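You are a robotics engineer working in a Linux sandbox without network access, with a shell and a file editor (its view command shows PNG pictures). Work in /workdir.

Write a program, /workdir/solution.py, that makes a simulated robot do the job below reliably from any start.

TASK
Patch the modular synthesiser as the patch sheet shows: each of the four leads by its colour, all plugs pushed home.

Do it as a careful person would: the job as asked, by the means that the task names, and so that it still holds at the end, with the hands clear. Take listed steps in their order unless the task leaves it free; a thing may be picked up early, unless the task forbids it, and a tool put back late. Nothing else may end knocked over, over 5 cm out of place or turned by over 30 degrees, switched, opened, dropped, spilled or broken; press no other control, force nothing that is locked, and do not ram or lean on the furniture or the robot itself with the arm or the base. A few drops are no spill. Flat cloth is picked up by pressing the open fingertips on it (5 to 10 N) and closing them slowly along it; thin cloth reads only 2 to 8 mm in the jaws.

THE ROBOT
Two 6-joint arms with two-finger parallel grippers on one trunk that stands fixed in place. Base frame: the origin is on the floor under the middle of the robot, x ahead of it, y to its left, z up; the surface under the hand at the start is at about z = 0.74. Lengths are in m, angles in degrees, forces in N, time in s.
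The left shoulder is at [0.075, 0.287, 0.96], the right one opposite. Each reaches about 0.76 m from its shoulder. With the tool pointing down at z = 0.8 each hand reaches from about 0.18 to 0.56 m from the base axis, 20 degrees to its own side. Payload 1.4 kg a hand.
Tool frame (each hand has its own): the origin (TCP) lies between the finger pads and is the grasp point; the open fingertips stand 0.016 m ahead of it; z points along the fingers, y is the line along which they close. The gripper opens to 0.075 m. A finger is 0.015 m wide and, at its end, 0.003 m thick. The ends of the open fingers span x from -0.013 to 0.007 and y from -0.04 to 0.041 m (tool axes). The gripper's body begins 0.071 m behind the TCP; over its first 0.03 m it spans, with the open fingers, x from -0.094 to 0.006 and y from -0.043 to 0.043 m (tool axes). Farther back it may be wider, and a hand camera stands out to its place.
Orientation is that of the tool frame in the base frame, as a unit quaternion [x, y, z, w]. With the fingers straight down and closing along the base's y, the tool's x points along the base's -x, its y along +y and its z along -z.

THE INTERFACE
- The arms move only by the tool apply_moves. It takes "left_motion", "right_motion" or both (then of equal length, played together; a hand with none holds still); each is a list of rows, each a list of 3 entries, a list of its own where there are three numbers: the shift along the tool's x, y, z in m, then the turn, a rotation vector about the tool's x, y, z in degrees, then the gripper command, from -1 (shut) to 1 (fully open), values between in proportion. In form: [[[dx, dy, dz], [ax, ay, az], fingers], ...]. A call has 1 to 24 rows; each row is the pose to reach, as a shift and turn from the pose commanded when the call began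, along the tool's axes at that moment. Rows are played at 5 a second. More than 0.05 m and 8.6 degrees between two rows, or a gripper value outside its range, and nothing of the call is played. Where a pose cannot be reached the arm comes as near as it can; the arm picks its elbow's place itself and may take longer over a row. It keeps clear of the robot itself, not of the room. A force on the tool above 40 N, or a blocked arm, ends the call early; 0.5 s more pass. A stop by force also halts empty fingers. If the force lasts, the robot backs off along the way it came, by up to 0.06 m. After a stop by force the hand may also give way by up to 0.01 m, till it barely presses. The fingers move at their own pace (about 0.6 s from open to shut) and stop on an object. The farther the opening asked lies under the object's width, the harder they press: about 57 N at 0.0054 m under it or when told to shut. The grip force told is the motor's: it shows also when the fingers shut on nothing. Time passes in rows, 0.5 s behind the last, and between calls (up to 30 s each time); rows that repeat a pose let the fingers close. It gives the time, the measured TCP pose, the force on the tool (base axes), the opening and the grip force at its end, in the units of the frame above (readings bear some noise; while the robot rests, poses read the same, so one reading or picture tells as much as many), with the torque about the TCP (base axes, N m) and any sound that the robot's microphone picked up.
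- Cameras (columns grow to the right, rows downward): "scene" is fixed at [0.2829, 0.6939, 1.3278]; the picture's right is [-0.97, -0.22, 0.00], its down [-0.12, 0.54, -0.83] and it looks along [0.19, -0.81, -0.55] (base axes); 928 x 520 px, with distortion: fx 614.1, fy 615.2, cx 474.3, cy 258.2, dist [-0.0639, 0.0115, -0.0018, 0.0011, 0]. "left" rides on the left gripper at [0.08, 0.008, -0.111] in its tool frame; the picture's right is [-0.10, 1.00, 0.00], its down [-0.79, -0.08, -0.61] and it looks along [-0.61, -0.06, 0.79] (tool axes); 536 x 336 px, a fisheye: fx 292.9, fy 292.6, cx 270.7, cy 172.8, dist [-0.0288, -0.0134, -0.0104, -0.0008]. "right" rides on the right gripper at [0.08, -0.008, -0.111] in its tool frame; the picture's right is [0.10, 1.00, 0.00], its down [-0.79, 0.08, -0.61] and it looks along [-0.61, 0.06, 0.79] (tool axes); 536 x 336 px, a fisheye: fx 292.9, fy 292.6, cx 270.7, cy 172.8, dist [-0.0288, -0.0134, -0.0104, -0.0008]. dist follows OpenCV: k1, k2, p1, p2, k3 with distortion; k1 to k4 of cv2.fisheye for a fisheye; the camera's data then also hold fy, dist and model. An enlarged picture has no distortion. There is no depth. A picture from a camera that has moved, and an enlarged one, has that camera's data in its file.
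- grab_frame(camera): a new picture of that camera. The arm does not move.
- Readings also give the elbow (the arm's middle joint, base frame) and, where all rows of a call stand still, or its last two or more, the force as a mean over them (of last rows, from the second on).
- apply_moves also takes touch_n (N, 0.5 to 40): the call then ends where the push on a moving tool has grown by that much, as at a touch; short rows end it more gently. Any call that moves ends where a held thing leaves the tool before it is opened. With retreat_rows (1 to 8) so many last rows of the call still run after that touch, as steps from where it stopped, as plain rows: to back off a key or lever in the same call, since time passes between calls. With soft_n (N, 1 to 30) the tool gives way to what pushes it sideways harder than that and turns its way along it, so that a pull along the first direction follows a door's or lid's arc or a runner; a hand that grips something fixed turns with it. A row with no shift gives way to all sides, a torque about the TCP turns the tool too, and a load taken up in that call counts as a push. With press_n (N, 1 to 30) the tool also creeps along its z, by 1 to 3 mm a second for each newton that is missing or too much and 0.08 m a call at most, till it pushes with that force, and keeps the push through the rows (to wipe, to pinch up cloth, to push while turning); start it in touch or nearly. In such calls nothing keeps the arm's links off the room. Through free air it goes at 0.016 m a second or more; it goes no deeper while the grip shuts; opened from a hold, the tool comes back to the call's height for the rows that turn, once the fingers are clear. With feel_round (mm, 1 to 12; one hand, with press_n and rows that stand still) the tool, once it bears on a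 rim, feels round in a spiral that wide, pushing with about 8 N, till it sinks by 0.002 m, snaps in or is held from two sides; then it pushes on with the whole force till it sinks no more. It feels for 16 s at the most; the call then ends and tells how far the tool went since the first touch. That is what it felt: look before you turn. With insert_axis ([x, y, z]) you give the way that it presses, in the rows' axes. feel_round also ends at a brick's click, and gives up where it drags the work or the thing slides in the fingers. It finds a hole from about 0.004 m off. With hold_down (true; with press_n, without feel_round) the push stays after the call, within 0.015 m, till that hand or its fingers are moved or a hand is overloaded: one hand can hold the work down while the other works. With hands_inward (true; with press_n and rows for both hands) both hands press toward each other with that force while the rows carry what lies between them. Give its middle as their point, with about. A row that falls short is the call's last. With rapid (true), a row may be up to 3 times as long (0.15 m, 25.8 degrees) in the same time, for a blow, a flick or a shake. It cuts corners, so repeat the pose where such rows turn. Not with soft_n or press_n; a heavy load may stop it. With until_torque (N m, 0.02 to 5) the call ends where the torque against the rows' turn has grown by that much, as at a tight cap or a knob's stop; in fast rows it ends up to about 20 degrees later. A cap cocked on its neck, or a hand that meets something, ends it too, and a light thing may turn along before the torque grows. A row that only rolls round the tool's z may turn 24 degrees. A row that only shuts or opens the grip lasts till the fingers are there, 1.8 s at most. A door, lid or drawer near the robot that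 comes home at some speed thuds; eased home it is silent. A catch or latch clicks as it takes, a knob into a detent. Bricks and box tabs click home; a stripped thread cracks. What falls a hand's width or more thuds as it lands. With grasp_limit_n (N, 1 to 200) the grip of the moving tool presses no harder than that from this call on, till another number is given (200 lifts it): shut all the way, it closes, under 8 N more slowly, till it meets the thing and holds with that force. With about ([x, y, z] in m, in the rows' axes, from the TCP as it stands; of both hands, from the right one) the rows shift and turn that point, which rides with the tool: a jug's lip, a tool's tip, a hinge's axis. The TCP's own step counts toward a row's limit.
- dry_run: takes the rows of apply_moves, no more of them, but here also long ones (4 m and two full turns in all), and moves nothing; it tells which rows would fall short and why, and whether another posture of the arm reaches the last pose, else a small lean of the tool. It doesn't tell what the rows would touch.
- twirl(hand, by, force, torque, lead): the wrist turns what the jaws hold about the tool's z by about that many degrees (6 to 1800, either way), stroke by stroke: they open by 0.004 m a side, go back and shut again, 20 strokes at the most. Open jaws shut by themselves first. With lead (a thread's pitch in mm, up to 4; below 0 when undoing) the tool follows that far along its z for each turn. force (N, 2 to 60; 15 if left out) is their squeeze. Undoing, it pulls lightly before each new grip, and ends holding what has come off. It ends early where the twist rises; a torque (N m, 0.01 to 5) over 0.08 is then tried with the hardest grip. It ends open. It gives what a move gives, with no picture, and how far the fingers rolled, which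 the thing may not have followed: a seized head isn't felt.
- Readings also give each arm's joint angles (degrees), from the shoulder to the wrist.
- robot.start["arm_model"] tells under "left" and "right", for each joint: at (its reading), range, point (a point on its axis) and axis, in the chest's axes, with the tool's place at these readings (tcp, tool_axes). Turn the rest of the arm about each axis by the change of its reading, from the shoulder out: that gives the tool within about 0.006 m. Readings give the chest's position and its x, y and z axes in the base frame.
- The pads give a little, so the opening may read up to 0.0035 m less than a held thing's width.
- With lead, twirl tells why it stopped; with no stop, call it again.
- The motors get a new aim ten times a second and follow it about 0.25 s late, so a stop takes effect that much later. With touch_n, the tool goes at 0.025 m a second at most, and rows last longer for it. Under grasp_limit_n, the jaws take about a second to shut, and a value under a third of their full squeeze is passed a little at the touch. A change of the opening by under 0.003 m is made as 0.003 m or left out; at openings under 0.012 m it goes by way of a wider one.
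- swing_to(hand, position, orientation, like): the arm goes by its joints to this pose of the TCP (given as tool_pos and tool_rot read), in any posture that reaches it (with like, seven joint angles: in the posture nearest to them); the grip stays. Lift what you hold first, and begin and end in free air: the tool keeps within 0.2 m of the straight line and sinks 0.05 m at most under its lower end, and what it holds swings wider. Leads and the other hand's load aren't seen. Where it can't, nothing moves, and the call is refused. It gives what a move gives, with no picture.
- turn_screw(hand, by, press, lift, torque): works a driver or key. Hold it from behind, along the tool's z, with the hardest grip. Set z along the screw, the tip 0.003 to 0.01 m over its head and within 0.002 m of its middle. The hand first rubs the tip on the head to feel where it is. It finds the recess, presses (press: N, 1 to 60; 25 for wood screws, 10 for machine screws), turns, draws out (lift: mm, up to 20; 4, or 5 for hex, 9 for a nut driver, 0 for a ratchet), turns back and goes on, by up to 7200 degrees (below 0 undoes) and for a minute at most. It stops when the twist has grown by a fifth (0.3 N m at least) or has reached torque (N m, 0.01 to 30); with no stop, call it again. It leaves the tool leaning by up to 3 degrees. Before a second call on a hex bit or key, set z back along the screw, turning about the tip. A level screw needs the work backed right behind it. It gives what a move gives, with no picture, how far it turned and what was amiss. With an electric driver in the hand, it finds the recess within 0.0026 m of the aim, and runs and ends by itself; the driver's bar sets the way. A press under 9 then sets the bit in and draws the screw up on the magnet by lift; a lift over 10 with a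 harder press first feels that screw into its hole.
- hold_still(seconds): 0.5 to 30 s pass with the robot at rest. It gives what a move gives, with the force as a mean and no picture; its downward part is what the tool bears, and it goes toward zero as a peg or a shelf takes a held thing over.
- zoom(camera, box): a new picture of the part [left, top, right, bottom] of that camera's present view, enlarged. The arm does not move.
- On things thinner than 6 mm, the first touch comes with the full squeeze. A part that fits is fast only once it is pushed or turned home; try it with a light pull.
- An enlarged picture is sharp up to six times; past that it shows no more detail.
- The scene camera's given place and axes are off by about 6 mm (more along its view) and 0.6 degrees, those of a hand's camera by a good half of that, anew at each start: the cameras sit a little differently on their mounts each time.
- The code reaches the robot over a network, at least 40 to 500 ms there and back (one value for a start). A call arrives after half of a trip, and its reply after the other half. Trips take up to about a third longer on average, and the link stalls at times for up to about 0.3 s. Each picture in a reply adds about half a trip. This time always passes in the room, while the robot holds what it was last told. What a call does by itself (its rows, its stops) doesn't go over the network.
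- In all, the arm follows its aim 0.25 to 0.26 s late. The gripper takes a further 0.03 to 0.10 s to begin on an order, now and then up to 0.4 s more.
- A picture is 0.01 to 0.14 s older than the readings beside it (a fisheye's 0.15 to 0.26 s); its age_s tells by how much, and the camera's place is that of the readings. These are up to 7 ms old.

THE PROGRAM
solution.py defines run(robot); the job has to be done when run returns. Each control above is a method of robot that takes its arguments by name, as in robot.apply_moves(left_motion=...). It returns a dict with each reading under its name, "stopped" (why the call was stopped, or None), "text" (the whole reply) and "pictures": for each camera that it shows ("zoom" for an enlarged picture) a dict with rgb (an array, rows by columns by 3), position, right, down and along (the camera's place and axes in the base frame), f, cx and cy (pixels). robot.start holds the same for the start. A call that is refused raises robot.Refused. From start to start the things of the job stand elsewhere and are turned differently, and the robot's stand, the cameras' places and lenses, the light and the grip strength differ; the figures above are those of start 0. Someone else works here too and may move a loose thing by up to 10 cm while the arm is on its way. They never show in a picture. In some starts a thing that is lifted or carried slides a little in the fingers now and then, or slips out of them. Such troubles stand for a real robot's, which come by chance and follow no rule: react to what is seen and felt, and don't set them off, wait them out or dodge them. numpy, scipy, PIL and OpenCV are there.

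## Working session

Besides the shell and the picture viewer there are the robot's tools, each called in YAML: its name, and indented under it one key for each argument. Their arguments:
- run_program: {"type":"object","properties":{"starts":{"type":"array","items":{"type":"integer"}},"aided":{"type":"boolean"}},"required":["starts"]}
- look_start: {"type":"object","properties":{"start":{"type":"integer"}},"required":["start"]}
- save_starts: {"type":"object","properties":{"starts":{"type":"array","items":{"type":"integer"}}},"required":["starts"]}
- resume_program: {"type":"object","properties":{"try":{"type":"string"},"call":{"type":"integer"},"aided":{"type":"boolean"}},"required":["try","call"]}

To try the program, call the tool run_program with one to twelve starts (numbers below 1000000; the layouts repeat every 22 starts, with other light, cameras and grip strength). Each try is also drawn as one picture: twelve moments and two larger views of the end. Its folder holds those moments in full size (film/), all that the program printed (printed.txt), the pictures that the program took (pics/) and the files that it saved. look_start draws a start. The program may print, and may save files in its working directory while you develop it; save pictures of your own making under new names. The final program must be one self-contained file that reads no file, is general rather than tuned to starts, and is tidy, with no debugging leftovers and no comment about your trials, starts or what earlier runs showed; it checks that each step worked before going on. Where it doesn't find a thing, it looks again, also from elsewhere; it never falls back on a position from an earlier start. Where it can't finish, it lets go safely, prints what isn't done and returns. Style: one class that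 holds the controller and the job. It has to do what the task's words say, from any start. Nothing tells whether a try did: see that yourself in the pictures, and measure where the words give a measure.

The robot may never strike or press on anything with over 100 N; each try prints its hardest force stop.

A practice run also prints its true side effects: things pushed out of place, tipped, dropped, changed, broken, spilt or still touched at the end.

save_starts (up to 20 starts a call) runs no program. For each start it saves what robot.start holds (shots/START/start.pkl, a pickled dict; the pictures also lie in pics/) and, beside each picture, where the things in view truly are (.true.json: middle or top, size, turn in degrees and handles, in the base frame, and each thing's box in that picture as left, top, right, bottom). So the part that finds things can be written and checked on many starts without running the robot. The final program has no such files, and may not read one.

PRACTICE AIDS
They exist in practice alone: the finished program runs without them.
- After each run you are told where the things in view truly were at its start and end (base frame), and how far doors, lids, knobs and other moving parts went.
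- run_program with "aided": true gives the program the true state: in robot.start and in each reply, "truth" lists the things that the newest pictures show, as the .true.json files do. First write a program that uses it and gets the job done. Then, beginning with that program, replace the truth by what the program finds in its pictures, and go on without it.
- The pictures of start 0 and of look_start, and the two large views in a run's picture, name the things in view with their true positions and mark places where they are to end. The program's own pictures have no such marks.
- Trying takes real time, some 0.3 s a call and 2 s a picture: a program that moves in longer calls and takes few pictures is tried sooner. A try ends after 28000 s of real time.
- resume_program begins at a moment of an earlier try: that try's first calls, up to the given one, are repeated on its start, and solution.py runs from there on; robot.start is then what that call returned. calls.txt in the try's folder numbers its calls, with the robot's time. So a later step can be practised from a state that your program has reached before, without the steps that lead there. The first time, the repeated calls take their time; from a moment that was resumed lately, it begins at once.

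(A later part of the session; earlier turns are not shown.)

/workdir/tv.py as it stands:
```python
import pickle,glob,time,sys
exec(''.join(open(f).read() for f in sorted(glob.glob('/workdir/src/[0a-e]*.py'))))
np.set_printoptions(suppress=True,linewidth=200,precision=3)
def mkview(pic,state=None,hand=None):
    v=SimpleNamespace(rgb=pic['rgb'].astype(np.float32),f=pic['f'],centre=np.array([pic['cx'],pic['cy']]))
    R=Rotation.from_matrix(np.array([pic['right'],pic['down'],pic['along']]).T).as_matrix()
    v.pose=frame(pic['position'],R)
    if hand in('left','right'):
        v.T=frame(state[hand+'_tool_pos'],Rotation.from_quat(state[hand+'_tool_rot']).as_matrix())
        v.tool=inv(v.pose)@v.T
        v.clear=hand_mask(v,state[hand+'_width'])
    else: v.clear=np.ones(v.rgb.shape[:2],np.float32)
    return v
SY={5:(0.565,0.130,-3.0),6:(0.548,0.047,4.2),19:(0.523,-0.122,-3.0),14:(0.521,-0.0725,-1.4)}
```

```bash
cd /workdir && sed -n 400,810p src/e_job.py
```

```text
        """A path that holds a plug clear of the other hand on its way to a regrip, but within the lead's reach of it."""
        tilted = tool_pose(path[-1][:3, 3], tool_angles(path[-1])[0], PICK_PITCH)
        for apart in np.arange(0.15, 0.24, 0.02):
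            way = [self.waiting(hand, SIDES[hand] * pose[1, 3] + apart) for pose in path]
            way = [raised(pose, 0.015) for pose in way[:-1]] + way[-1:]
            if self.allows({hand: [shifted(pose, [0, -SIDES[hand] * 0.015, 0]) for pose in way + way[-1:]], OTHER[hand]: path + [tilted]}):
                break
        return way

    def regrip(self, hand, plug):
        """Tilt the hand about a plug that it has set down. The fingers stay close, as the cable would swing it round."""
        grasp = self.plugging_grasp(hand, plug)
        if grasp is None:
            self.leave_plug(hand)
            return False
        self.grip(hand, CAGE_WIDTH)
        self.move({hand: [raised(grasp, 0.002)]})
        self.touch_down(hand, grasp)
        return self.shut_on(hand, plug)

    def pull_up(self, hand, snag):
        """Lift a lead by one end till it hangs free. If it is looped round a foot, the case rocks and lets it go."""
        def lifted(height, y):
            x = -0.087 if snag else min(placed(inv(self.panel), start[:3, 3])[0], -0.12)
            return self.panel @ tool_pose([x, y, height], -SIDES[hand] * 10, max(25, 10 + 140 * height))

        def comes_up(*goals):
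            self.send({hand: [lifted(*goal) for goal in goals]}, 0.007 if snag else 0.012)
            return self.pose(hand)[2, 3] > lifted(*goals[-1])[2, 3] - 0.014

        start = self.pose(hand)
        foot = np.clip(snag or placed(inv(self.panel), start[:3, 3])[1], -0.1, 0.1)
        self.park(OTHER[hand], lifted(0, foot)[1, 3], lifted(0, -0.5 * foot)[1, 3], -SIDES[hand] * 0.08)
        self.move({hand: [raised(start, 0.04)]})
        comes_up((0.03, foot), (0.15, foot), (0.33, 0.1 * foot))
        if not any(comes_up((0.35, part * foot)) for part in (0, 0, -0.5, 1, -0.5, 0)):
            comes_up((0.2, foot))
            self.move({hand: [shifted(lifted(0, foot), [-0.06, 0, 0])]}, 0.015)
            raise RuntimeError("the lead does not come out from under the synthesiser")

    def lay_out(self, hand, clutter):
        """Lower a hanging lead into a straight line across the others, so that it takes no twist and lands its plugs in the open."""
        def crowding(place):
            ends = np.array([[place[0], SIDES[hand] * (place[1] - back), 0] for back in (0, 0.27)])
            return crowd[map_cells(ends)].sum() + 0.5 * norm(place - [0.3, 0.14])

        crowd = ndimage.gaussian_filter(clutter, 5)
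        x, y = min(grid(np.arange(0.27, 0.335, 0.01), np.arange(0.09, 0.205, 0.01)), key=crowding)
        self.park(OTHER[hand], SIDES[hand] * (y - 0.27))
        self.send({hand: [self.station(hand, x - 0.08 * back, y - back, TABLE_Z + height, -60, pitch) for back, height, pitch in (
            (0.25, 0.37, 55), (0.25, 0.31, 45), (0.14, 0.26, 30), (0.06, 0.17, 20), (0.01, 0.09, 20), (0, 0.038, 20))]}, 0.015)
        del self.held[hand]
        self.leave_plug(hand)

    def choose_plug(self, hand, attempt):
        """Look for the loose plug on this hand's side. Gives it, the hand that is to fetch it, and the clutter map."""
        plugs, views = self.survey()
        clutter = clutter_map(views, self.colour)
        *others, plug = sorted(plugs, key=lambda other: SIDES[hand] * other[1, 3])
        for other in others:
            clutter[map_cells(plug_area(other))] = 1
        far = -SIDES[hand] * plug[1, 3] > (0.05 if attempt % 2 else 0.17)
        carrier = OTHER[hand] if far and not self.held else hand
        self.park(OTHER[carrier], plug[1, 3])
        return plug, carrier, clutter

    def untangle(self, hand, snag):
        """Lift a lead out from under the synthesiser or other leads, and lay it down afresh."""
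        for attempt in range(4):
            plug, carrier, clutter = self.choose_plug(hand, attempt)
            if self.pick(carrier, plug, self.carrying_grasp):
                self.pull_up(carrier, snag)
                self.lay_out(carrier, clutter)
                self.find_panel()
                return
        raise RuntimeError(f"no hand got hold of a {self.colour} plug")

    def take_plug(self, hand):
        """Get the lead's end on this hand's side into the hand, held for plugging."""
        at_once = True
        for attempt in range(7):
            plug, carrier, clutter = self.choose_plug(hand, attempt)
            if at_once and carrier == hand and clutter_about(clutter, plug) < 3 and self.plugging_grasp(hand, plug) is not None:
                if self.pick(hand, plug, self.plugging_grasp):
                    return
                at_once = False
            elif self.pick(carrier, plug, self.carrying_grasp):
                at_once = True
                forwards = self.held[carrier][0, 0] < 0
                plug = self.set_down(carrier, self.resting_pose(carrier, hand, clutter))
                if carrier != hand or not forwards:
                    self.leave_plug(carrier)
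                elif self.regrip(hand, plug):
                    return
            elif self.held:
                self.draw_aside(OTHER[hand], plug)
        raise RuntimeError(f"the {hand} hand got no hold of a {self.colour} plug")

    def draw_aside(self, hand, loose):
        """Take a held plug farther out to its side, which makes room at the lead's loose end and drags that along."""
        y = max(SIDES[hand] * self.pose(hand)[1, 3] + 0.04, SIDES[hand] * loose[1, 3] + 0.19)
        self.carry_low(hand, self.waiting(hand, min(y, 0.36)))

    def carry_low(self, hand, goal):
        here = self.pose(hand)
        self.move({hand: [raised(here, goal[2, 3] + 0.02 - here[2, 3]), raised(goal, 0.02), goal]}, 0.025)

    def waiting(self, hand, y):
        """A pose that holds the plug about level, just over the table, so that its cable does not lift the other plug."""
        level = -np.degrees(np.arctan2(-self.held[hand][2, 0], -self.held[hand][0, 0]))
        for easing, ahead in grid([0, 5, 10, 20, 30], [0.02, 0, 0.04]):
            pose = self.station(hand, self.home_spot(hand)[0] + ahead, y, TABLE_Z + 0.03, 10, level + easing)
            if self.reaches(hand, pose):
                break
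        return pose

    def take_lead(self, attempt):
        """Get each loose end of a lead into its hand. The hand farther from the lead goes first and draws it toward the middle."""
        entries = entries_of(self.find_panel(), self.colour)
        for hand in SIDES:
            if (self.colour, OTHER[hand]) in self.seated:
                self.take_plug(hand)
                return
        snag = entries[0] if entries else None
        by_foot = entries and (len(entries) != 2 or abs(entries[1]) > 0.122)
        plugs, views = self.survey()
        first = "right" if (snag or sum(plug[1, 3] for plug in plugs)) > 0 else "left"
        if by_foot or attempt % 2 or any(touches_others(view, self.colour, self.panel) for view in views):
            self.untangle(first, snag)
        first = OTHER[first] if attempt in (2, 3) else first
        self.take_plug(first)
        self.carry_low(first, self.waiting(first, 0.11))
        self.take_plug(OTHER[first])

    # ------------------------------------------------------------ plugging in

    def upright(self, hand, place, height):
        """The tool pose that stands the held plug over a place on the panel, with its tip at this height."""
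        way = placed(self.panel, place) - self.arms[hand].points[0]
        yaw = np.degrees(np.arctan2(way[1], way[0])) - heading_of(self.panel)
        yaw = -SIDES[hand] * np.clip(-SIDES[hand] * yaw, 0, 25)
        plug = self.panel @ flat_frame(place + [0, 0, height + PIN_LENGTH], yaw) @ frame(0, turn([0, -np.pi / 2, 0]))
        return plug @ inv(self.held[hand])

    def tip(self, hand):
        """Where the held plug's tip is in the panel's frame."""
        return placed(inv(self.panel) @ self.pose(hand) @ self.held[hand], [-PIN_LENGTH, 0, 0])

    def sight_panel(self, hand, box):
        """Take the panel's pose from a fresh view of this hand. Gives the view; None if it doesn't show the panel."""
        view = self.look(hand, box)
        pose = self.track_panel(view)
        if pose is None:
            return None
        self.panel = view.pose @ pose
        return view

    def follow_panel(self, hand):
        """Sight the panel from close over it, where the view is too flat for more than a small correction."""
        view = self.look(hand, PANEL_BOX)
        pose, _, count = fit_panel(view, inv(view.pose) @ self.panel, True, (8, 5, 3, 2), (0.002, 0.008))
        if count >= 40:
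            self.panel = view.pose @ pose

    def gauge(self):
        """Hold the hands side by side, so that each one's camera measures how the other's plug leans between the fingers."""
        middle = placed(self.panel, np.mean(list(self.patch[self.colour].values()), 0))[1]
        for x, apart, yaw in ((0.39, 0.07, 25), (0.37, 0.08, 28)):
            self.move({hand: [tool_pose([x, middle + side * apart, 0.88], -side * yaw, 50)] for hand, side in SIDES.items()}, 0.025)
            if all([self.measure_lean(hand) for hand in self.held]):
                return
        raise RuntimeError(f"a {self.colour} plug does not sit right in the fingers")

    def measure_lean(self, hand):
        watcher = OTHER[hand]
        focus, *middle = self.lens[watcher]
        x, y, z = placed(self.mount[watcher] @ inv(self.pose(watcher)), middle_of(self.pose(hand) @ self.held[hand]))
        centre = middle + focus * np.arctan2(np.hypot(x, y), z) * unit(np.array([x, y]))
        view = self.look(watcher, np.rint(np.r_[centre - 45, centre + 45]).astype(int).tolist())
        held = fit_held_plug(view, self.colour, inv(view.pose) @ self.pose(hand), self.held[hand])
        if held is not None:
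            self.held[hand] = held
        return held is not None

    def lift_lead(self):
        """Raise the held plugs from the table and bring them before their jacks."""
        middle = np.mean([self.pose(hand)[1, 3] for hand in self.held] + [placed(self.panel, jack)[1] for jack in self.patch[self.colour].values()])
        self.move({hand: [raised(self.pose(hand), max(0.83 - self.pose(hand)[2, 3], 0)), tool_pose([0.35, middle + side * 0.08, 0.87], 0, 10)]
                   for hand, side in SIDES.items()}, 0.025)

    def approach(self, hand, jack):
        """Bring a plug before its jack and sight the panel from there. The other hand keeps beside it, or out of the way."""
        other = OTHER[hand]
        self.park(other, placed(self.panel, jack)[1])
        beside = {other: [self.upright(other, np.array([-0.09, jack[1] + SIDES[other] * 0.14, 0]), 0.035)]} if other in self.held else {}
        for back, height in ((0.04, 0.03), (0.07, 0.06), (0.04, 0.04), (0.1, 0.09), (0.04, 0.05)):
            self.move({hand: [self.upright(hand, jack - [back, 0, 0], height)], **beside}, 0.025)
            if (self.sight_panel(hand, PANEL_BOX) or self.sight_panel(hand, WIDE_BOX)) and back < 0.05:
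                return
        raise RuntimeError("the panel is not where it was")

    def aim(self, hand, jack):
        """Bring the held plug's tip just short of a jack and just over the panel. Gives the way that the hand faces there."""
        self.move({hand: [self.upright(hand, jack, 0.014)]}, 0.015)
        self.inspect(hand)
        self.follow_panel(hand)
        ahead = unit((inv(self.panel) @ self.pose(hand))[:3, 2] * [1, 1, 0])
        for _ in range(5):
            self.adjust(hand, self.upright(hand, jack - 0.004 * ahead, 0.003))
            self.follow_panel(hand)
            miss = self.tip(hand) - jack
            if abs(np.cross(miss, ahead)[2]) < 0.0008 and -0.006 < miss @ ahead < -0.002:
                break
        return ahead

    def find_hole(self, hand, jack, shift):
        """Get the tip into a jack's mouth. The camera tells depth poorly, so the tip lands short and slides ahead."""
        ahead = self.aim(hand, jack + shift)
        start = self.tip(hand) * [1, 1, 0]
        for stretch in np.arange(0, 0.016, 0.001).reshape(-1, 4):
            self.bear(hand, [self.upright(hand, start + way * ahead, 0) for way in stretch], 2.5)
            self.follow_panel(hand)
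            if self.tip(hand)[2] < -0.0012:
                return True
        return False

    def leaning(self, hand, mouth, depth, pitch, roll=0):
        """The tool pose that holds the plug so deep in a jack, leant about the jack's mouth by these angles."""
        pose = self.upright(hand, mouth, -depth)
        lean = np.radians(pitch) * pose[:3, 1] + np.radians(roll) * np.cross(pose[:3, 1], self.panel[:3, 2])
        return nudged(pose, np.r_[0, 0, 0, lean], placed(self.panel, mouth))

    def ease_in(self, hand):
        """Sink the pin from the jack's mouth to its catch. Gives the lean at which it went; None if it sticks."""
        for pitch, force in ((0, 4), (0, 7), (3, 7), (-3, 7), (6, 7), (-6, 7)):
            self.bear(hand, [self.leaning(hand, self.tip(hand) * [1, 1, 0], 0.006, pitch)] * 2, force)
            self.follow_panel(hand)
            if self.tip(hand)[2] < -0.0045:
                return pitch
        return None

    def draw_out(self, hand):
        """Pull a plug that has not snapped in out of its jack. False if it sits fast there after all."""
        self.send({hand: [raised(self.pose(hand), 0.025)]}, 0.006)
        if self.tip(hand)[2] < 0:
            self.play({hand: [self.as_command(hand, raised(self.pose(hand), 0.01), [0, 0, 8])] * 3}, pace=0.01)
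        self.play({hand: [self.read_pose(hand)]})
        return self.tip(hand)[2] > -0.002

    def seat(self, hand, jack):
        """Steer the held plug into a jack and push it home. If it wedges, draw it out, measure it again and begin anew."""
        self.snapped = False
        for back in (0, 0.003, 0, 0.006, 0, 0.003):
            self.approach(hand, jack)
            pitch = self.ease_in(hand) if self.find_hole(hand, jack, [-back, 0, 0]) else None
            if self.snapped or pitch is not None and self.push_home(hand, pitch) or not self.draw_out(hand):
                return
            self.move({hand: [self.upright(hand, self.tip(hand) * [1, 1, 0], 0.02), self.upright(hand, np.array([-0.08, jack[1], 0]), 0.03)]}, 0.025)
            self.gauge()
        raise RuntimeError("a plug does not go into its jack")

    def pressing(self, hand, pose, force):
        """The command that presses the plug down with a force, or with as much of it as the soft arm can give."""
        arm = self.arms[hand]
        way = np.r_[0.2 * unit(pose[:2, 2]), -1]
        for part in np.arange(force, 0, -1.0):
            command = self.as_command(hand, pose, part * way)
            if norm(solve(arm, command) - self.angles(hand)) < GREATEST_TWIST and norm(command[:3, 3] - pose[:3, 3]) < GREATEST_LAG:
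                return command
        return self.as_command(hand, pose)

    def push_home(self, hand, pitch):
        """Push the entered plug harder and harder till it snaps in, rocking it so that it cannot wedge. Then ease off."""
        mouth = self.tip(hand) * [1, 1, 0]
        stages = [(12, 0, 0), (16, 0, 0)]
        stages += [(force, lean, roll) for force, swing, roll in ((19, 4, 0), (22, 7, 0), (26, 7, 1.5), (29, 7, -1.5))
                   for lean in swing * np.array([0, 0.5, 1, 0.5, 0, -0.5, -1, -0.5])]
        for force, lean, roll in stages:
            pose = self.leaning(hand, mouth, 0.011, pitch + lean, roll)
            self.play({hand: [self.pressing(hand, pose, force)]}, pace=0.02)
            _p("   stage", force, lean, roll)
            if self.snapped or self.reading["stopped"]:
                break
        if self.snapped and not self.reading["stopped"]:
            self.play({hand: [self.pressing(hand, self.leaning(hand, mouth, 0.014, pitch + lean + extra, roll), force + 2)
                              for extra in (0, 2, 2, 0, 0, -2, -2, 0)]})
        if not self.reading["stopped"]:
            self.play({hand: [self.pressing(hand, pose, part) for part in np.linspace(force, 0, 5)[1:]]})
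        self.play({hand: [self.read_pose(hand)]})
        return self.snapped

    def let_go(self, hand):
        """Open the fingers a little and draw them back off a plug that stands in the panel."""
        del self.held[hand]
        self.grip(hand, 0.018)
        self.move({hand: [self.pose(hand) @ frame([0, 0, -0.05])]}, 0.015)
        self.opening[hand] = 0.05
        self.move({hand: [shifted(self.pose(hand), [-0.01, 0, 0.04])]})

    def gap_under(self, hand, jack):
        """How far the plug in a jack is seen to stand off the panel."""
        view = self.sight_panel(hand, PANEL_BOX) or self.sight_panel(hand, WIDE_BOX)
        if view is None:
            return 0
        guess = inv(view.pose) @ self.panel @ frame(jack, turn([0, -np.pi / 2, 0]))
        pose, share = fit_plug(view, tint_of(view.rgb, self.colour), guess, [0.005, 0.0005, 0.0003, 1e-4, 0.01, 0.03])
        return (inv(self.panel) @ view.pose @ pose)[2, 3] if share > 0.5 else 0

    def release(self, hand, jack):
        """Let go of a plug that stands in its jack and look whether it is home. If it isn't, take it again and push."""
        held = self.held[hand]
        for pushes_left in (2, 1, 0):
            grasp = self.pose(hand)
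            self.let_go(hand)
            if self.gap_under(hand, jack) < 0.0025:
                break
            if not pushes_left:
                self.proud.add((self.colour, hand))
                break
            self.opening[hand] = 0.02
            self.move({hand: [grasp @ frame([0, 0, -0.05]), grasp]}, 0.012)
            self.held[hand], self.snapped = held, False
            self.grip(hand, 0)
            self.push_home(hand, 0)
        self.move({hand: [shifted(self.pose(hand), [-0.04, SIDES[hand] * 0.04, 0.01])]})

    def plug_in(self):
        """Plug in the held ends of a lead, the one for the back row first."""
        jacks = self.patch[self.colour]
        self.lift_lead()
        self.gauge()
        for hand in sorted(self.held, key=lambda hand: -jacks[hand][0]):
            self.seat(hand, jacks[hand])
            self.seated[self.colour, hand] = jacks[hand]
            self.release(hand, jacks[hand])
        self.panel = levelled(self.panel)

    def lay_down(self):
        """After a mishap: put whatever the hands hold back on the table and raise them, as far as they get."""
        self.panel = levelled(self.panel)
        self.command = {hand: self.read_pose(hand) for hand in SIDES}
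        poses = {hand: self.pose(hand) for hand in SIDES}
        paths = {hand: [raised(poses[hand], TABLE_Z + 0.006 - fingertip_height(poses[hand]))] for hand in self.held}
        if any(poses[hand][2, 3] > TABLE_Z + 0.06 for hand in self.held):
            for hand, pose in poses.items():
                goal = self.waiting(hand, SIDES[hand] * pose[1, 3]) if hand in self.held else self.station(hand, 0.31, 0.4, 0.97, 0, -3)
                paths[hand] = [raised(pose, 0.03), raised(goal, max(0.86 - goal[2, 3], 0)), raised(goal, -0.012)]
        self.opening.update({hand: self.reading[hand + "_width"] for hand in self.free_hands()})
        holders = list(self.held)
        self.held.clear()
        self.send(paths, 0.02)
        self.opening.update({hand: max(self.opening[hand], PICK_WIDTH) for hand in SIDES})
        self.play({hand: [self.read_pose(hand)] for hand in holders}, rests=2)
        self.send({hand: [raised(self.pose(hand), max(0.9 - self.pose(hand)[2, 3], 0))] for hand in SIDES}, 0.015)

    def loose_ends(self, colour):
        return [hand for hand in SIDES if (colour, hand) not in self.seated]

    def patch_lead(self, colour):
        """Plug in both ends of a lead. After a mishap, lay it down and begin again in another way."""
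        self.colour = colour
        for attempt in range(6):
            if not self.loose_ends(colour):
                return
            try:
                self.take_lead(attempt)
                self.plug_in()
            except (RuntimeError, self.robot.Refused) as trouble:
                print(f"The {colour} lead has to be taken up again: {trouble}.")
                self.lay_down()

    def check_plugs(self):
        """Look over the panel, and count a plug as loose again if no view shows it in its jack."""
        sightings = self.find_panel()
        for (colour, hand), jack in list(self.seated.items()):
            barrel = jack + grid([0], [0], np.linspace(0.003, 0.023, 11))
            if len(sightings) == 2 and all(tinted_share(view, placed(pose, barrel), colour) < 0.1 for view, pose in sightings):
                del self.seated[colour, hand]

    def report(self):
        for colour in COLOURS:
            if self.loose_ends(colour):
                print(f"Not done: the {colour} lead has {len(self.loose_ends(colour))} of its plugs still loose.")
        for colour, _ in self.proud:
            print(f"Not done: a {colour} plug does not look pushed home.")

    def run(self):
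        """Do the job. Leads that use the front row go last, as their plugs would stand in the way of the back row."""
        try:
            self.calibrate_cameras()
            self.calibrate_arms()
            self.read_patch()
            for _ in range(2):
                for colour in sorted(COLOURS, key=lambda colour: -min(jack[0] for jack in self.patch[colour].values())):
                    self.patch_lead(colour)
                self.check_plugs()
                if not any(map(self.loose_ends, COLOURS)):
                    break
            for hand in SIDES:
                self.park(hand)
        except (RuntimeError, self.robot.Refused) as trouble:
            print(f"Stopping: {trouble}.")
        self.report()


def run(robot):
    Patcher(robot).run()
```

```bash
cd /workdir && cat src/b_panel.py && cat devlog.py && cat x5.py
```

```text
# ---------------------------------------------------------------- pictures

def camera_pose(picture):
    axes = np.transpose([picture["right"], picture["down"], picture["along"]])
    return frame(picture["position"], Rotation.from_matrix(axes).as_matrix())


def project(view, points):
    """The pixels of points given in the camera's frame."""
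    return points[..., :2] / np.maximum(points[..., 2:], 1e-3) * view.f + view.centre


def sample(image, pixels):
    """The image at an array of pixels, and which of them lie inside it."""
    flat = pixels.reshape(-1, 2).T[::-1]
    layers = [ndimage.map_coordinates(layer, flat, order=1, cval=np.nan) for layer in np.atleast_3d(image).transpose(2, 0, 1)]
    values = np.stack(layers, -1).reshape(*pixels.shape[:-1], len(layers))
    return np.nan_to_num(values), ~np.isnan(values[..., 0])


def opponents(rgb, colour_gain):
    """Brightness and two colour differences of an array of colours."""
    red, green, blue = np.moveaxis(np.asarray(rgb, np.float32), -1, 0)
    return np.stack([(red + green + blue) / 3, colour_gain * (red - blue), colour_gain * (green - (red + blue) / 2)], -1)


def fit_outline(view, pose, outline, find_edges, reaches, spread):
    """Move a pose in the camera's frame till its outline lies on the picture's edges.

    outline(pose) gives points and outward directions in the camera's frame, find_edges gives each point's
    distance to its edge in pixels (nan where there is none), and spread is how far the first pose may be off
    along and about its own axes. Returns the pose and which points found their edge.
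    """
    first = pose
    axes = np.kron(np.eye(2), first[:3, :3])
    prior = np.diag(1 / np.asarray(spread)) @ axes.T
    for reach in reaches:
        points, outward = outline(pose)
        pixels = project(view, points)
        along = project(view, points + 1e-5 * np.cross(outward[0], outward[1])) - pixels
        normals = unit(along[:, ::-1] * [1, -1])
        normals *= np.sign(np.sum(normals * (project(view, points + 1e-5 * outward[0]) - pixels), 1, keepdims=True))
        gaps = find_edges(pixels, normals, reach)
        seen = ~np.isnan(gaps)
        if seen.sum() < 12:
            return pose, np.zeros(len(gaps), bool)
        targets = (pixels + normals * np.nan_to_num(gaps)[:, None])[seen]

        def misses(trial):
            return np.sum((project(view, outline(trial)[0][seen]) - targets) * normals[seen], 1)

        for scale in np.geomspace(reach / 2, max(reach / 8, reaches[-1] / 4), 4):
            centre = first[:3, 3]
            miss = misses(pose)
            slopes = np.stack([misses(nudged(pose, step, centre)) - miss for step in 1e-6 * np.eye(6)], 1) / 1e-6
            weights = 1 / (1 + (miss / scale) ** 2) / (3 * scale)
            rows = np.vstack([slopes * weights[:, None], prior])
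            wanted = -np.r_[miss * weights, prior @ offset(pose, first, centre)]
            pose = nudged(pose, np.linalg.lstsq(rows, wanted, rcond=None)[0], centre)
    seen[seen] = np.abs(misses(pose)) < reaches[-1] / 2
    return pose, seen


def step_edges(view, pixels, normals, reach, steps, least):
    """How far along each normal the picture shows the expected colour step; nan where it shows none."""
    half = int(np.ceil(reach))
    span = np.arange(-half - 2, half + 3.0)
    side = normals[:, ::-1] * [1, -1]
    lines = pixels[:, None] + span[:, None] * normals[:, None]
    profile, inside = sample(view.rgb, np.stack([lines + k * side[:, None] for k in (-1, 0, 1)]))
    profile = opponents(profile.mean(0), 2)
    change = profile[:, 2:] - profile[:, :-2]
    expected = opponents(steps, 2)
    size = norm(expected, axis=1)
    response = np.sum(change * unit(expected)[:, None], 2)
    likeness = response / (norm(change, axis=2) + 1e-6)
    rating = np.minimum(response / size[:, None], 0.8) * (likeness > 0.8) * (1 - 0.4 * (span[1:-1] / (half + 1)) ** 2)
    peaks = (response[:, 1:-1] >= response[:, :-2]) & (response[:, 1:-1] >= response[:, 2:])
    best = np.argmax(rating[:, 1:-1] * peaks, 1) + 1
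    each = np.arange(len(best))
    before, at, after = (response[each, best + k] for k in (-1, 0, 1))
    gaps = span[best + 1] + 0.5 * (after - before) / np.maximum(2 * at - before - after, 1e-6)
    clear = sample(view.clear, pixels)[0][:, 0] > 0.5
    good = inside.all((0, 2)) & clear & peaks[each, best - 1] & (rating[each, best] > least)
    return np.where(good, gaps, np.nan)


# ---------------------------------------------------------------- the panel, and its drawing on the patch sheet

def module_colour(y):
    return MODULE_COLOURS[np.clip(((0.15 - np.asarray(y)) / MODULE_WIDTH).astype(int), 0, 4)]


def panel_edges(solid):
    """Points on the panel's printed edges, the directions across them, and the colour steps that way."""
    points, across, steps = [], [], []
    for x, y in grid(np.linspace(-0.062, 0.062, 32), [-0.09, -0.03, 0.03, 0.09]):
        points.append([x, y, 0])
        across.append([0, 1, 0])
        steps.append(module_colour(y + 0.01) - module_colour(y - 0.01))
    for y in np.arange(-0.1475, 0.15, 0.005):
        for x in (-PANEL_DEPTH / 2, PANEL_DEPTH / 2):
            if not solid or x < 0 or module_colour(y).mean() < 128:
                points.append([x, y, 0])
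                across.append([np.sign(x), 0, 0])
                steps.append((CASE_COLOUR if solid and x < 0 else PAPER_COLOUR) - module_colour(y))
    for side, z in grid([-1, 1], np.linspace(-0.004, -0.034, 16)) if solid else ():
        points.append([-0.0685, side * 0.15, z])
        across.append([0, side, 0])
        steps.append(0.6 * CHEEK_COLOUR - CASE_COLOUR)
    discs = [(place, RING_RADIUS, RING_COLOUR, 20) for place in JACKS.values()]
    discs += [([x, y + side, 0], 0.0025, SCREW_COLOUR, 8) for x, y, side in grid([-0.0612, 0.0612], [0.06, -0.12], [-0.022, 0.022])]
    for place, radius, colour, count in discs:
        for angle in np.arange(count) * 2 * np.pi / count:
            across.append([np.cos(angle), np.sin(angle), 0])
            points.append(place + radius * np.array(across[-1]))
            steps.append(module_colour(place[1]) - colour)
    return np.array(points), np.array(across, float), np.array(steps, float)


def panel_patches(solid):
    """Points on and around the panel with their colours, for a rough match."""
    ys = (0.06 * np.arange(-2, 3)[:, None] + [-0.023, -0.008, 0.008, 0.023]).ravel()
    top = grid([-0.057, -0.035, -0.003, 0.005, 0.04], ys, [0])
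    parts = [(top, module_colour(top[:, 1]))]
    knobs = grid([KNOB_X - 0.004, KNOB_X + 0.004], (0.06 * np.arange(-2, 3)[:, None] + [-0.004, 0.004]).ravel(), [0])
    if solid:
        parts += [(grid([-0.065], ys, [-0.008, -0.04]), CASE_COLOUR),
                  (grid(np.linspace(-0.06, 0.06, 6), [-0.157, 0.157], [0.002]), CHEEK_COLOUR)]
    else:
        parts += [(knobs, CASE_COLOUR), (grid([-0.069, 0.069], ys, [0]), PAPER_COLOUR)]
    return np.vstack([p for p, _ in parts]), np.vstack([np.broadcast_to(c, p.shape) for p, c in parts])


def likeness_to_panel(view, poses, solid):
    """How well the picture's colours match the panel at each of many poses in the camera's frame."""
    points, colours = panel_patches(solid)
    model = opponents(colours, 2.5)
    image = opponents(cv2.GaussianBlur(view.rgb, (0, 0), 2), 2.5)
    scores = []
    for chunk in np.array_split(poses, len(poses) // 1000 + 1):
        pixels = project(view, points @ chunk[:, :3, :3].transpose(0, 2, 1) + chunk[:, None, :3, 3])
        kept = np.clip(pixels, 0, np.array(image.shape[1::-1]) - 1)
        column, row = np.moveaxis(np.rint(kept).astype(int), -1, 0)
        weight = ((kept == pixels).all(-1) * view.clear[row, column])[..., None]
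        count = weight.sum(1, keepdims=True) + 1e-6
        found, wanted = ((values - (values * weight).sum(1, keepdims=True) / count) * weight for values in (image[row, column], model))
        match = (found * wanted).sum((1, 2)) / np.sqrt(((found ** 2).sum((1, 2)) + 1e3) * ((wanted ** 2).sum((1, 2)) + 1e3))
        scores.append(match * np.minimum(count[:, 0, 0] / len(points), 0.7) ** 0.25)
    return np.concatenate(scores)


def scattered(pose, spread, count, random):
    """Poses strewn about one: shifted along its own axes, and turned about the camera."""
    poses = np.tile(pose, (count, 1, 1))
    steps = random.normal(size=(count, 9)) * np.repeat(spread, 3)
    steps[0] = 0
    own, seen = (Rotation.from_rotvec(steps[:, k:k + 3]).as_matrix() for k in (3, 6))
    poses[:, :3, :3] = seen @ pose[:3, :3] @ own
    poses[:, :3, 3] = (seen @ (pose[:3, 3] + steps[:, :3])[..., None])[..., 0]
    return poses


def fit_panel(view, pose, solid, reaches, spread=(0.02, 0.1)):
    """The panel's exact pose in the camera's frame from a near one, with the number of jack rings that confirm it."""
    points, across, steps = panel_edges(solid)

    faces = np.where(points[:, 2:] < 0, [1, 0, 0], [0, 0, 1])

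    def outline(trial):
        return placed(trial, points), (across @ trial[:3, :3].T, faces @ trial[:3, :3].T)

    def find_edges(pixels, normals, reach):
        ring = np.arange(len(points)) >= len(points) - 20 * len(JACKS) - 64
        gaps = step_edges(view, pixels, normals, reach, steps, 0.15)
        return np.where(ring & (reach > 8), np.nan, gaps)

    pose, seen = fit_outline(view, pose, outline, find_edges, reaches, np.repeat(spread, 3))
    rings = seen[-20 * len(JACKS) - 64:-64].reshape(-1, 20).sum(1)
    return pose, int((rings >= 10).sum()), int(seen.sum())


def match_panel(view, guesses, solid, doubt=1.0):
    """The panel's pose in the camera's frame, sought about the likeliest of the guesses; None if it isn't seen."""
    random = np.random.default_rng(0)
    scores = likeness_to_panel(view, guesses, solid)
    best, best_count = None, 0
    for _ in range(4):
        pose = guesses[np.argmax(scores)]
        scores = np.where(norm(guesses[:, :3, 3] - pose[:3, 3], axis=1) < 0.03, -1, scores)
        for scale in doubt * np.array([1, 1, 0.6, 0.4, 0.25, 0.15]):
            poses = scattered(pose, scale * np.array([0.005, 0.025, 0.03]), 600, random)
            pose = poses[np.argmax(likeness_to_panel(view, poses, solid))]
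        pose, rings, count = fit_panel(view, pose, solid, (16, 12, 8, 5, 3, 2))
        if (rings >= 3 or count >= 250) and count > best_count:
            best, best_count = pose, count
        if rings >= 5 or count >= 300:
            break
    return best


def read_sheet(view, drawing):
    """The two jacks that the sheet's drawing marks with each colour; None unless all of them show."""
    places = np.array(list(JACKS.values()))
    dots = places[:, None] + grid(*[[-0.003, 0, 0.003]] * 2, [0])
    colours = sample(view.rgb, project(view, placed(drawing, dots)))[0]
    patch = {colour: [name for name, share in zip(JACKS, (tint_of(colours, colour) > 0.4).mean(1)) if share > 0.7]
             for colour in COLOURS}
    return patch if all(len(names) == 2 for names in patch.values()) else None


def hand_mask(view, width):
    """1 where a hand camera's picture is not covered by its own gripper."""
    clear = np.ones(view.rgb.shape[:2], np.float32)
    finger = np.array([[0.008, -0.002, 0.018], [-0.014, -0.002, 0.018], [0.008, 0.005, 0.018], [0.008, -0.002, -0.07],
                       [0.008, 0.034, -0.06], [-0.094, -0.002, -0.07], [-0.094, 0.02, -0.07]]) + [0, width / 2, 0]
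    for part in (finger, finger * [1, -1, 1], grid([0.012, -0.094], [-0.06, 0.06], [-0.068, -0.12])):
        pixels = project(view, placed(view.tool, part))
        cv2.fillConvexPoly(clear, cv2.convexHull(np.clip(pixels, -9999, 9999).astype(np.int32)), 0)
    return clear




# ================================================================ development logging (not in the final file)
import time as _time, pickle as _pickle, functools as _ft, traceback as _tb
np.set_printoptions(suppress=True, linewidth=220, precision=1)
_LOG = open("trace.txt", "w"); _VIEWS = []; _S = SimpleNamespace(n=0, depth=0, truth={}, t0=_time.time())
def _p(*a):
    print("%3d" % _S.n, " " * _S.depth, *a, file=_LOG, flush=True)
def _fmt(v):
    if isinstance(v, np.ndarray) and v.shape == (4, 4): return "<%s h%.0f>" % (v[:3, 3] * 1e3, heading_of(v))
    if isinstance(v, np.ndarray): return str(v * 1e3) if v.size < 7 else "arr"
    if isinstance(v, (list, tuple)): return "[" + ",".join(_fmt(k) for k in v[:4]) + "]"
    if isinstance(v, float): return "%.4f" % v
    if isinstance(v, (str, bool, int, np.bool_)) or v is None: return str(v)
    return getattr(v, "__name__", "_")
class _Robot:
    def __init__(s, r): s.r = r; s.start = r.start; s.Refused = r.Refused
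    def __getattr__(s, name):
        def call(**kw):
            if hasattr(_S, "job"): _STATES[_S.n] = _pickle.dumps({k: v for k, v in vars(_S.job).items() if k not in ("robot", "reading")})
            assert _S.n < 1500
            _S.n += 1; t = _time.time(); m = getattr(s.r, name)(**kw)
            if m.get("truth") is not None: _S.truth = m["truth"]
            if name == "dry_run" and "short" in m["text"]: _p("dry", m["text"][:200])
            if name == "apply_moves":
                hs = [h for h in SIDES if h + "_motion" in kw]
                extra = [l for l in m["text"].split("\n") if not l.startswith(("time", "left_", "right_", "chest", "left joints", "right joints"))]
                _p("mv", "t%.0f r%.1f" % (m["time"], _time.time() - t), len(kw[hs[0] + "_motion"]), *["%s %s %s F%s w%.1f g%.0f" % (h[0], np.array(m[h + "_tool_pos"]) * 1e3,
                   tool_angles(frame(0, Rotation.from_quat(m[h + "_tool_rot"]).as_matrix())), np.array(m[h + "_force"]), m[h + "_width"] * 1e3, m[h + "_finger_force"]) for h in hs], m["stopped"] or "", extra or "")
            return m
        return call
def _wrap(name, after=None):
    f = getattr(Patcher, name)
    @_ft.wraps(f)
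    def g(self, *a, **k):
        if after is None: _p(">", name, *map(_fmt, a))
        _S.depth += 1
        try: r = f(self, *a, **k)
        except Exception as e:
            _S.depth -= 1; _p("!", name, repr(e)); raise
        _S.depth -= 1
        if after: after(self, r, *a)
        elif r is not None: _p("<", name, _fmt(r))
        return r
    setattr(Patcher, name, g)
def _true_plug(colour, near):
    c = [t for t in _S.truth if t["name"] == str(colour) + " patch plug"]
    return min(c, key=lambda t: norm(t["centre"] - near)) if c else None
def _look(self, v, hand, box):
    _VIEWS.append(dict(n=_S.n, hand=hand, f=v.f, centre=v.centre, pose=v.pose, tool=v.tool, width=self.reading[hand + "_width"], held=self.held.get(hand), panel=self.panel, truth=_S.truth, colour=self.colour))
def _held(self, hand):
    H = self.held[hand]
    return "tip in tool %s axis %.1f %.1f" % (placed(H, [-PIN_LENGTH, 0, 0]) * 1e3, np.degrees(np.arctan2(-H[2, 0], -H[0, 0])), np.degrees(np.arcsin(H[1, 0])))
def _inspect(self, r, hand, *a):
    _p("inspect", r, _held(self, hand))
def _sight(self, r, hand, *a):
    out = ""
    if hand in self.held:
        out = "pitch %.1f " % np.degrees(np.arcsin((inv(self.panel) @ self.pose(hand) @ self.held[hand])[0, 0])) + "tip %s" % (self.tip(hand) * 1e3)
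        cen = placed(self.pose(hand) @ self.held[hand], [0.01, 0, 0]); t = _true_plug(self.colour, cen)
        if t: out += " true plug %s tilt %s" % (np.array(t["centre"]) * 1e3, t["tilt"])
    _p("sight", r is not None, _fmt(self.panel), out)
def _near(self, r, hand, *a):
    t = r is not None and _true_plug(self.colour, middle_of(r))
    _p("plug_near", _fmt(r), "err %s %.0f tilt %.1f true %.0f" % ((placed(r, [0.01, 0, 0]) - t["centre"]) * 1e3, (heading_of(r) - t["yaw"] + 90) % 360 - 180, np.degrees(np.arcsin(r[2, 0])), 90 - t["tilt"]) if t else "")
def _explain(self, r, s):
    _p("explain", r, len(s), {h: np.degrees(e) for h, e in self.joint_error.items()}, {h: (self.mount[h][:3, 3] - self.told_mount[h][:3, 3]) * 1e3 for h in SIDES}, _fmt(self.panel))
_LAG = []
def _lag(self, r, commands, *a):
    for h in commands:
        _LAG.append(dict(n=_S.n, hand=h, cmd=solve(self.arms[h], self.command[h]), read=solve(self.arms[h], self.read_pose(h)), angles=self.angles(h), force=self.reading[h + "_force"],
                         stopped=self.reading["stopped"], path=[solve(self.arms[h], c) for c in commands[h]], held=h in self.held, tip=self.tip(h) if h in self.held else None))
    for h in commands:
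        if h in self.held and -0.025 < self.tip(h)[2] < -0.002 and self.tip(h)[0] > -0.065:
            t = _true_plug(self.colour, self.pose(h)[:3, 3]); _p("   tip", self.tip(h) * 1e3, t and (np.array(t["centre"]) * 1e3, t["tilt"]))
_wrap("play", _lag)
def _lean(self, r, hand):
    t = _true_plug(self.colour, self.pose(hand)[:3, 3])
    _p("lean", r, _held(self, hand), "tilt %.1f" % np.degrees(np.arccos((self.pose(hand) @ self.held[hand])[2, 0])), t and t["tilt"])
_wrap("measure_lean", _lean)
_wrap("look", _look); _wrap("inspect", _inspect); _wrap("sight_panel", _sight); _wrap("follow_panel", _sight); _wrap("plug_near", _near); _wrap("explain", _explain)
for _n in [n for n in vars(Patcher) if not n.startswith("_") and n not in ("send home_spot loose_ends report measure_lean choose_plug look inspect follow_panel sight_panel plug_near explain read_pose angles correction pose as_command reaches play move adjust grip station park first_grasp free_hands track_panel plugging_grasp carrying_grasp upright tip run touch_down way_beside free_spots rows allows waiting bear pressing leaning".split())]: _wrap(_n)
_STATES = {}
_init = Patcher.__init__
def _init2(self, robot):
    _S.job = self; _init(self, robot)
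Patcher.__init__ = _init2
def restore(robot, name, n):
    """the job as it stood after call n of a run"""
    job = Patcher.__new__(Patcher); vars(job).update(_pickle.loads(_pickle.load(open("/workdir/runs/%s/states.pkl" % name, "rb"))[n]))
    vars(job).setdefault("proud", set()); vars(job).setdefault("colour", None)
    job.robot = robot; _S.n = n; _S.job = job; job.reading = robot.hold_still(seconds=0.5); return job
_run = run
def run(robot):
    try: globals().get("experiment", _run)(_Robot(robot))
    except Exception as e: _p(_tb.format_exc()[-600:] if not isinstance(e, RuntimeError) else ""); print("FAILED", repr(e))
    finally:
        _pickle.dump(_VIEWS, open("views.pkl", "wb")); _pickle.dump(_LAG, open("lag.pkl", "wb")); _pickle.dump(_STATES, open("states.pkl", "wb")); print("calls", _S.n, "real %.0f" % (_time.time() - _S.t0))

def experiment(robot):
    j = restore(robot, "026_start134", 21)
    def tell(tag):
        print(tag, [(np.round(np.array(t['centre'])*1e3).astype(int).tolist(), t['tilt'], t['yaw']+90) for t in _S.truth if t['name']==j.colour+' patch plug'])
    for colour, hand, how in (("yellow", "right", j.carrying_grasp), ("blue", "left", j.plugging_grasp), ("green", "left", j.carrying_grasp)):
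        j.colour = colour; other = OTHER[hand]
        plug, _, _ = j.choose_plug(hand, 0); j.park(other, plug[1, 3])
        if not j.pick(hand, plug, how): print("no pick"); continue
        start = j.pose(hand)
        j.move({hand: [raised(start, 0.1), j.station(hand, 0.35, 0.05, 1.06, -55, 25)]}, 0.02)
        print("holder", j.pose(hand)[:3, 3].round(3), tool_angles(j.pose(hand)).round())
        for k, st in enumerate(((0.3, 0.1, 0.89, -25, 25), (0.31, 0.06, 0.84, -10, 50), (0.35, 0.13, 0.85, -55, 45))):
            j.send({other: [j.station(other, *st)]}); j.look(other, WIDE_BOX); tell(colour)
        j.park(other)
        j.move({hand: [raised(start, 0.12), raised(start, 0.004)]}, 0.02); del j.held[hand]; j.leave_plug(hand)
```

```bash
cd /workdir && cat rv.py && cat sm.py && cat tc.py && cat ed.py && ls runs | tail -12 && rm -f view/m.png && python rv.py 029 3 520 41 43 45 68 70 72 95 97 99
```

```text
# load the views of a run, in order, with their images
exec(open('/workdir/tv.py').read())
import json
def run_dir(run): return sorted(glob.glob(f'/workdir/runs/{run}*'))[-1]
def views(run):
    d=run_dir(run); V=pickle.load(open(d+'/views.pkl','rb'))
    fs=sorted(glob.glob(d+'/pics/*_zoom.png'),key=lambda f:int(f.split('/')[-1].split('_')[0]))
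    fs=fs[len(fs)-len(V):]
    out={}
    for m,f in zip(V,fs):
        m['file']=f; out[m['n']]=SimpleNamespace(**m)
    return out
def load(v):
    v.rgb=cv2.imread(v.file)[...,::-1].astype(np.float32); v.clear=hand_mask(v,v.width); return v
def show(ims,cols=3,w=520):
    ims=[cv2.resize(np.ascontiguousarray(np.clip(i,0,255).astype(np.uint8)),(w,w*i.shape[0]//i.shape[1]),interpolation=cv2.INTER_AREA) for i in ims]
    while len(ims)%cols: ims.append(ims[0]*0)
    cv2.imwrite('/workdir/view/m.png',np.vstack([np.hstack(ims[i:i+cols]) for i in range(0,len(ims),cols)])[...,::-1])
def label(im,t):
    im=np.ascontiguousarray(np.clip(im,0,255).astype(np.uint8)); cv2.putText(im,str(t),(4,22),0,0.7,(255,0,255),2); return im
def dots(im,px,c=(0,255,255),r=1):
    for x in np.atleast_2d(px): cv2.circle(im,tuple(np.rint(np.clip(x,-9999,9999)).astype(int)),r,c,-1)
if __name__=='__main__' and sys.argv[0].endswith('rv.py'):
    V=views(sys.argv[1]); ns=[]
    for a in sys.argv[4:]:
        lo,hi=map(int,a.split('-')) if '-' in a else (int(a),int(a)); ns+=[n for n in V if lo<=n<=hi]
    show([label(load(V[n]).rgb,f'{n} {V[n].hand}') for n in ns],int(sys.argv[2]),int(sys.argv[3])); print(ns)
# summary per run: sm.py RUNPREFIX
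import sys,re,glob
for d in sorted(glob.glob(f'/workdir/runs/{sys.argv[1]}*')):
    L=open(d+'/trace.txt').read().split('\n'); print(d.split('/')[-1]); cur=''
    stage='';tilt='';holes=0;F=''
    for l in L:
        w=l.split()
        if len(w)<2: continue
        if '> patch_lead' in l: col=w[3][0].upper()
        elif '> take_lead' in l:
            if cur: print(cur)
            cur=' %s@%s '%(col,w[0])
        elif '> draw_aside' in l: cur+='d '
        elif '< draw_out False' in l: cur+=' FAST ' 
        elif '> pick' in l: cur+=w[3][0]+('P' if 'plugging' in l else 'C')
        elif '< pick' in l or '< regrip' in l: cur+=' ' if 'True' in l else '! '
        elif '> untangle' in l: cur+='U%s '%('s' if 'None' not in l else '')
        elif w[1]=='lean' and w[2]=='False': cur+=' LEAN!@%s '%w[0]
        elif '> regrip' in l: cur+='g'
        elif '> seat' in l: holes=0; n=0; cur+='| %s@%s'%(w[3][0],w[0]); tilt=''
        elif '> find_hole' in l: holes+=1
        elif 'sight' in l and 'true plug' in l and holes==1 and '< find_hole' not in cur[-1:] and not tilt: tilt=l.split('tilt')[1].strip()
        elif '> push_home' in l: cur+=' t%s h%d e%s'%(tilt,holes,w[4]); n=0
        elif ' stage ' in l: n+=1; stage='%s/%s'%(w[2],w[3])
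        elif '< push_home' in l: cur+=' n%d %s %s'%(n,stage,'ok' if 'True' in l else 'NO')
        elif '> let_go' in l: cur+=' .'
        elif '< gap_under' in l: cur+=' g%.1f '%(float(w[3])*1e3) if w[3]!='None' else ' gNone '
        elif w[1]=='!': cur+=' [%s %s] '%(w[0],' '.join(w[2:])[:70]) if ' '.join(w[3:])[:40] not in cur[-90:] else ''
        elif w[1]=='mv' and ('blocked' in l or 'force on' in l.lower() or 'exceed' in l): cur+=' STOP@%s '%w[0]
        if 'thud' in l: cur+=' THUD@%s '%w[0]
    print(cur)
# compact trace: tc.py RUN pattern|number [lines]
import sys,re,glob
d=sorted(glob.glob(f'/workdir/runs/{sys.argv[1]}*'))[-1]; L=open(d+'/trace.txt').read().split('\n')
a=sys.argv[2]; i=next(i for i,l in enumerate(L) if (l.split()[:1] and l.split()[0].isdigit() and int(l.split()[0])>=int(a) if a.isdigit() else re.search(a,l)))
out=[]
for l in L[i:]:
    l=re.sub(r' +',' ',l).replace('[ ','[').replace(' ]',']').replace('hand out of reach, approached as far as the arm can','OOR').strip()
    l=re.sub(r"'stops so far: [^']*',? ?",'',l).replace('[]','').replace('. ',' ').replace('.]',']')
    l=re.sub(r'mv t\d+ r[\d.]+ ','',l); l=re.sub(r'sight True <[^>]*>','S',l).replace('true plug ','T').replace('array','').replace(' tip in tool','')
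    l=l.replace('the arm would meet the other arm','ARM').replace('hand would fall short','short')
    if ' dry ' in l: l=l[:70]
    if re.match(r'\d+ tip ',l) and out: out[-1]=re.sub(r' [lr] \[[^\]]*\]','',out[-1],count=1)+' '+l.split(' ',1)[1].replace(',',''); continue
    out.append(l[:220])
print('\n'.join(out[:int(sys.argv[3]) if len(sys.argv)>3 else 999]))
import glob
def sub(old,new,count=1):
    hits=[f for f in glob.glob('/workdir/src/*.py')+['/workdir/devlog.py'] if old in open(f).read()]
    assert len(hits)==1,(hits,old)
    s=open(hits[0]).read(); assert s.count(old)==count,(s.count(old),old)
    open(hits[0],'w').write(s.replace(old,new))
def method(name,new):
    """replace a whole function or method"""
    import re
    for f in glob.glob('/workdir/src/*.py'):
        s=open(f).read()
        m=re.search(r'^( *)def %s\(.*?(?=^\1def |^\1# ---|^def |^class |^# ---|\Z)'%name,s,re.S|re.M)
        if m:
            gap=m.group(0)[len(m.group(0).rstrip('\n')):]
            open(f,'w').write(s[:m.start()]+(new.strip('\n')+gap if new.strip() else '')+s[m.end():]); return
    assert 0,name
024_start117
024_start118
025_start111
026_start128
026_start129
026_start133
026_start134
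026_start139
026_start145
027_start145
028_start145
029_start134
[41, 43, 45, 68, 70, 72, 95, 97, 99]
```

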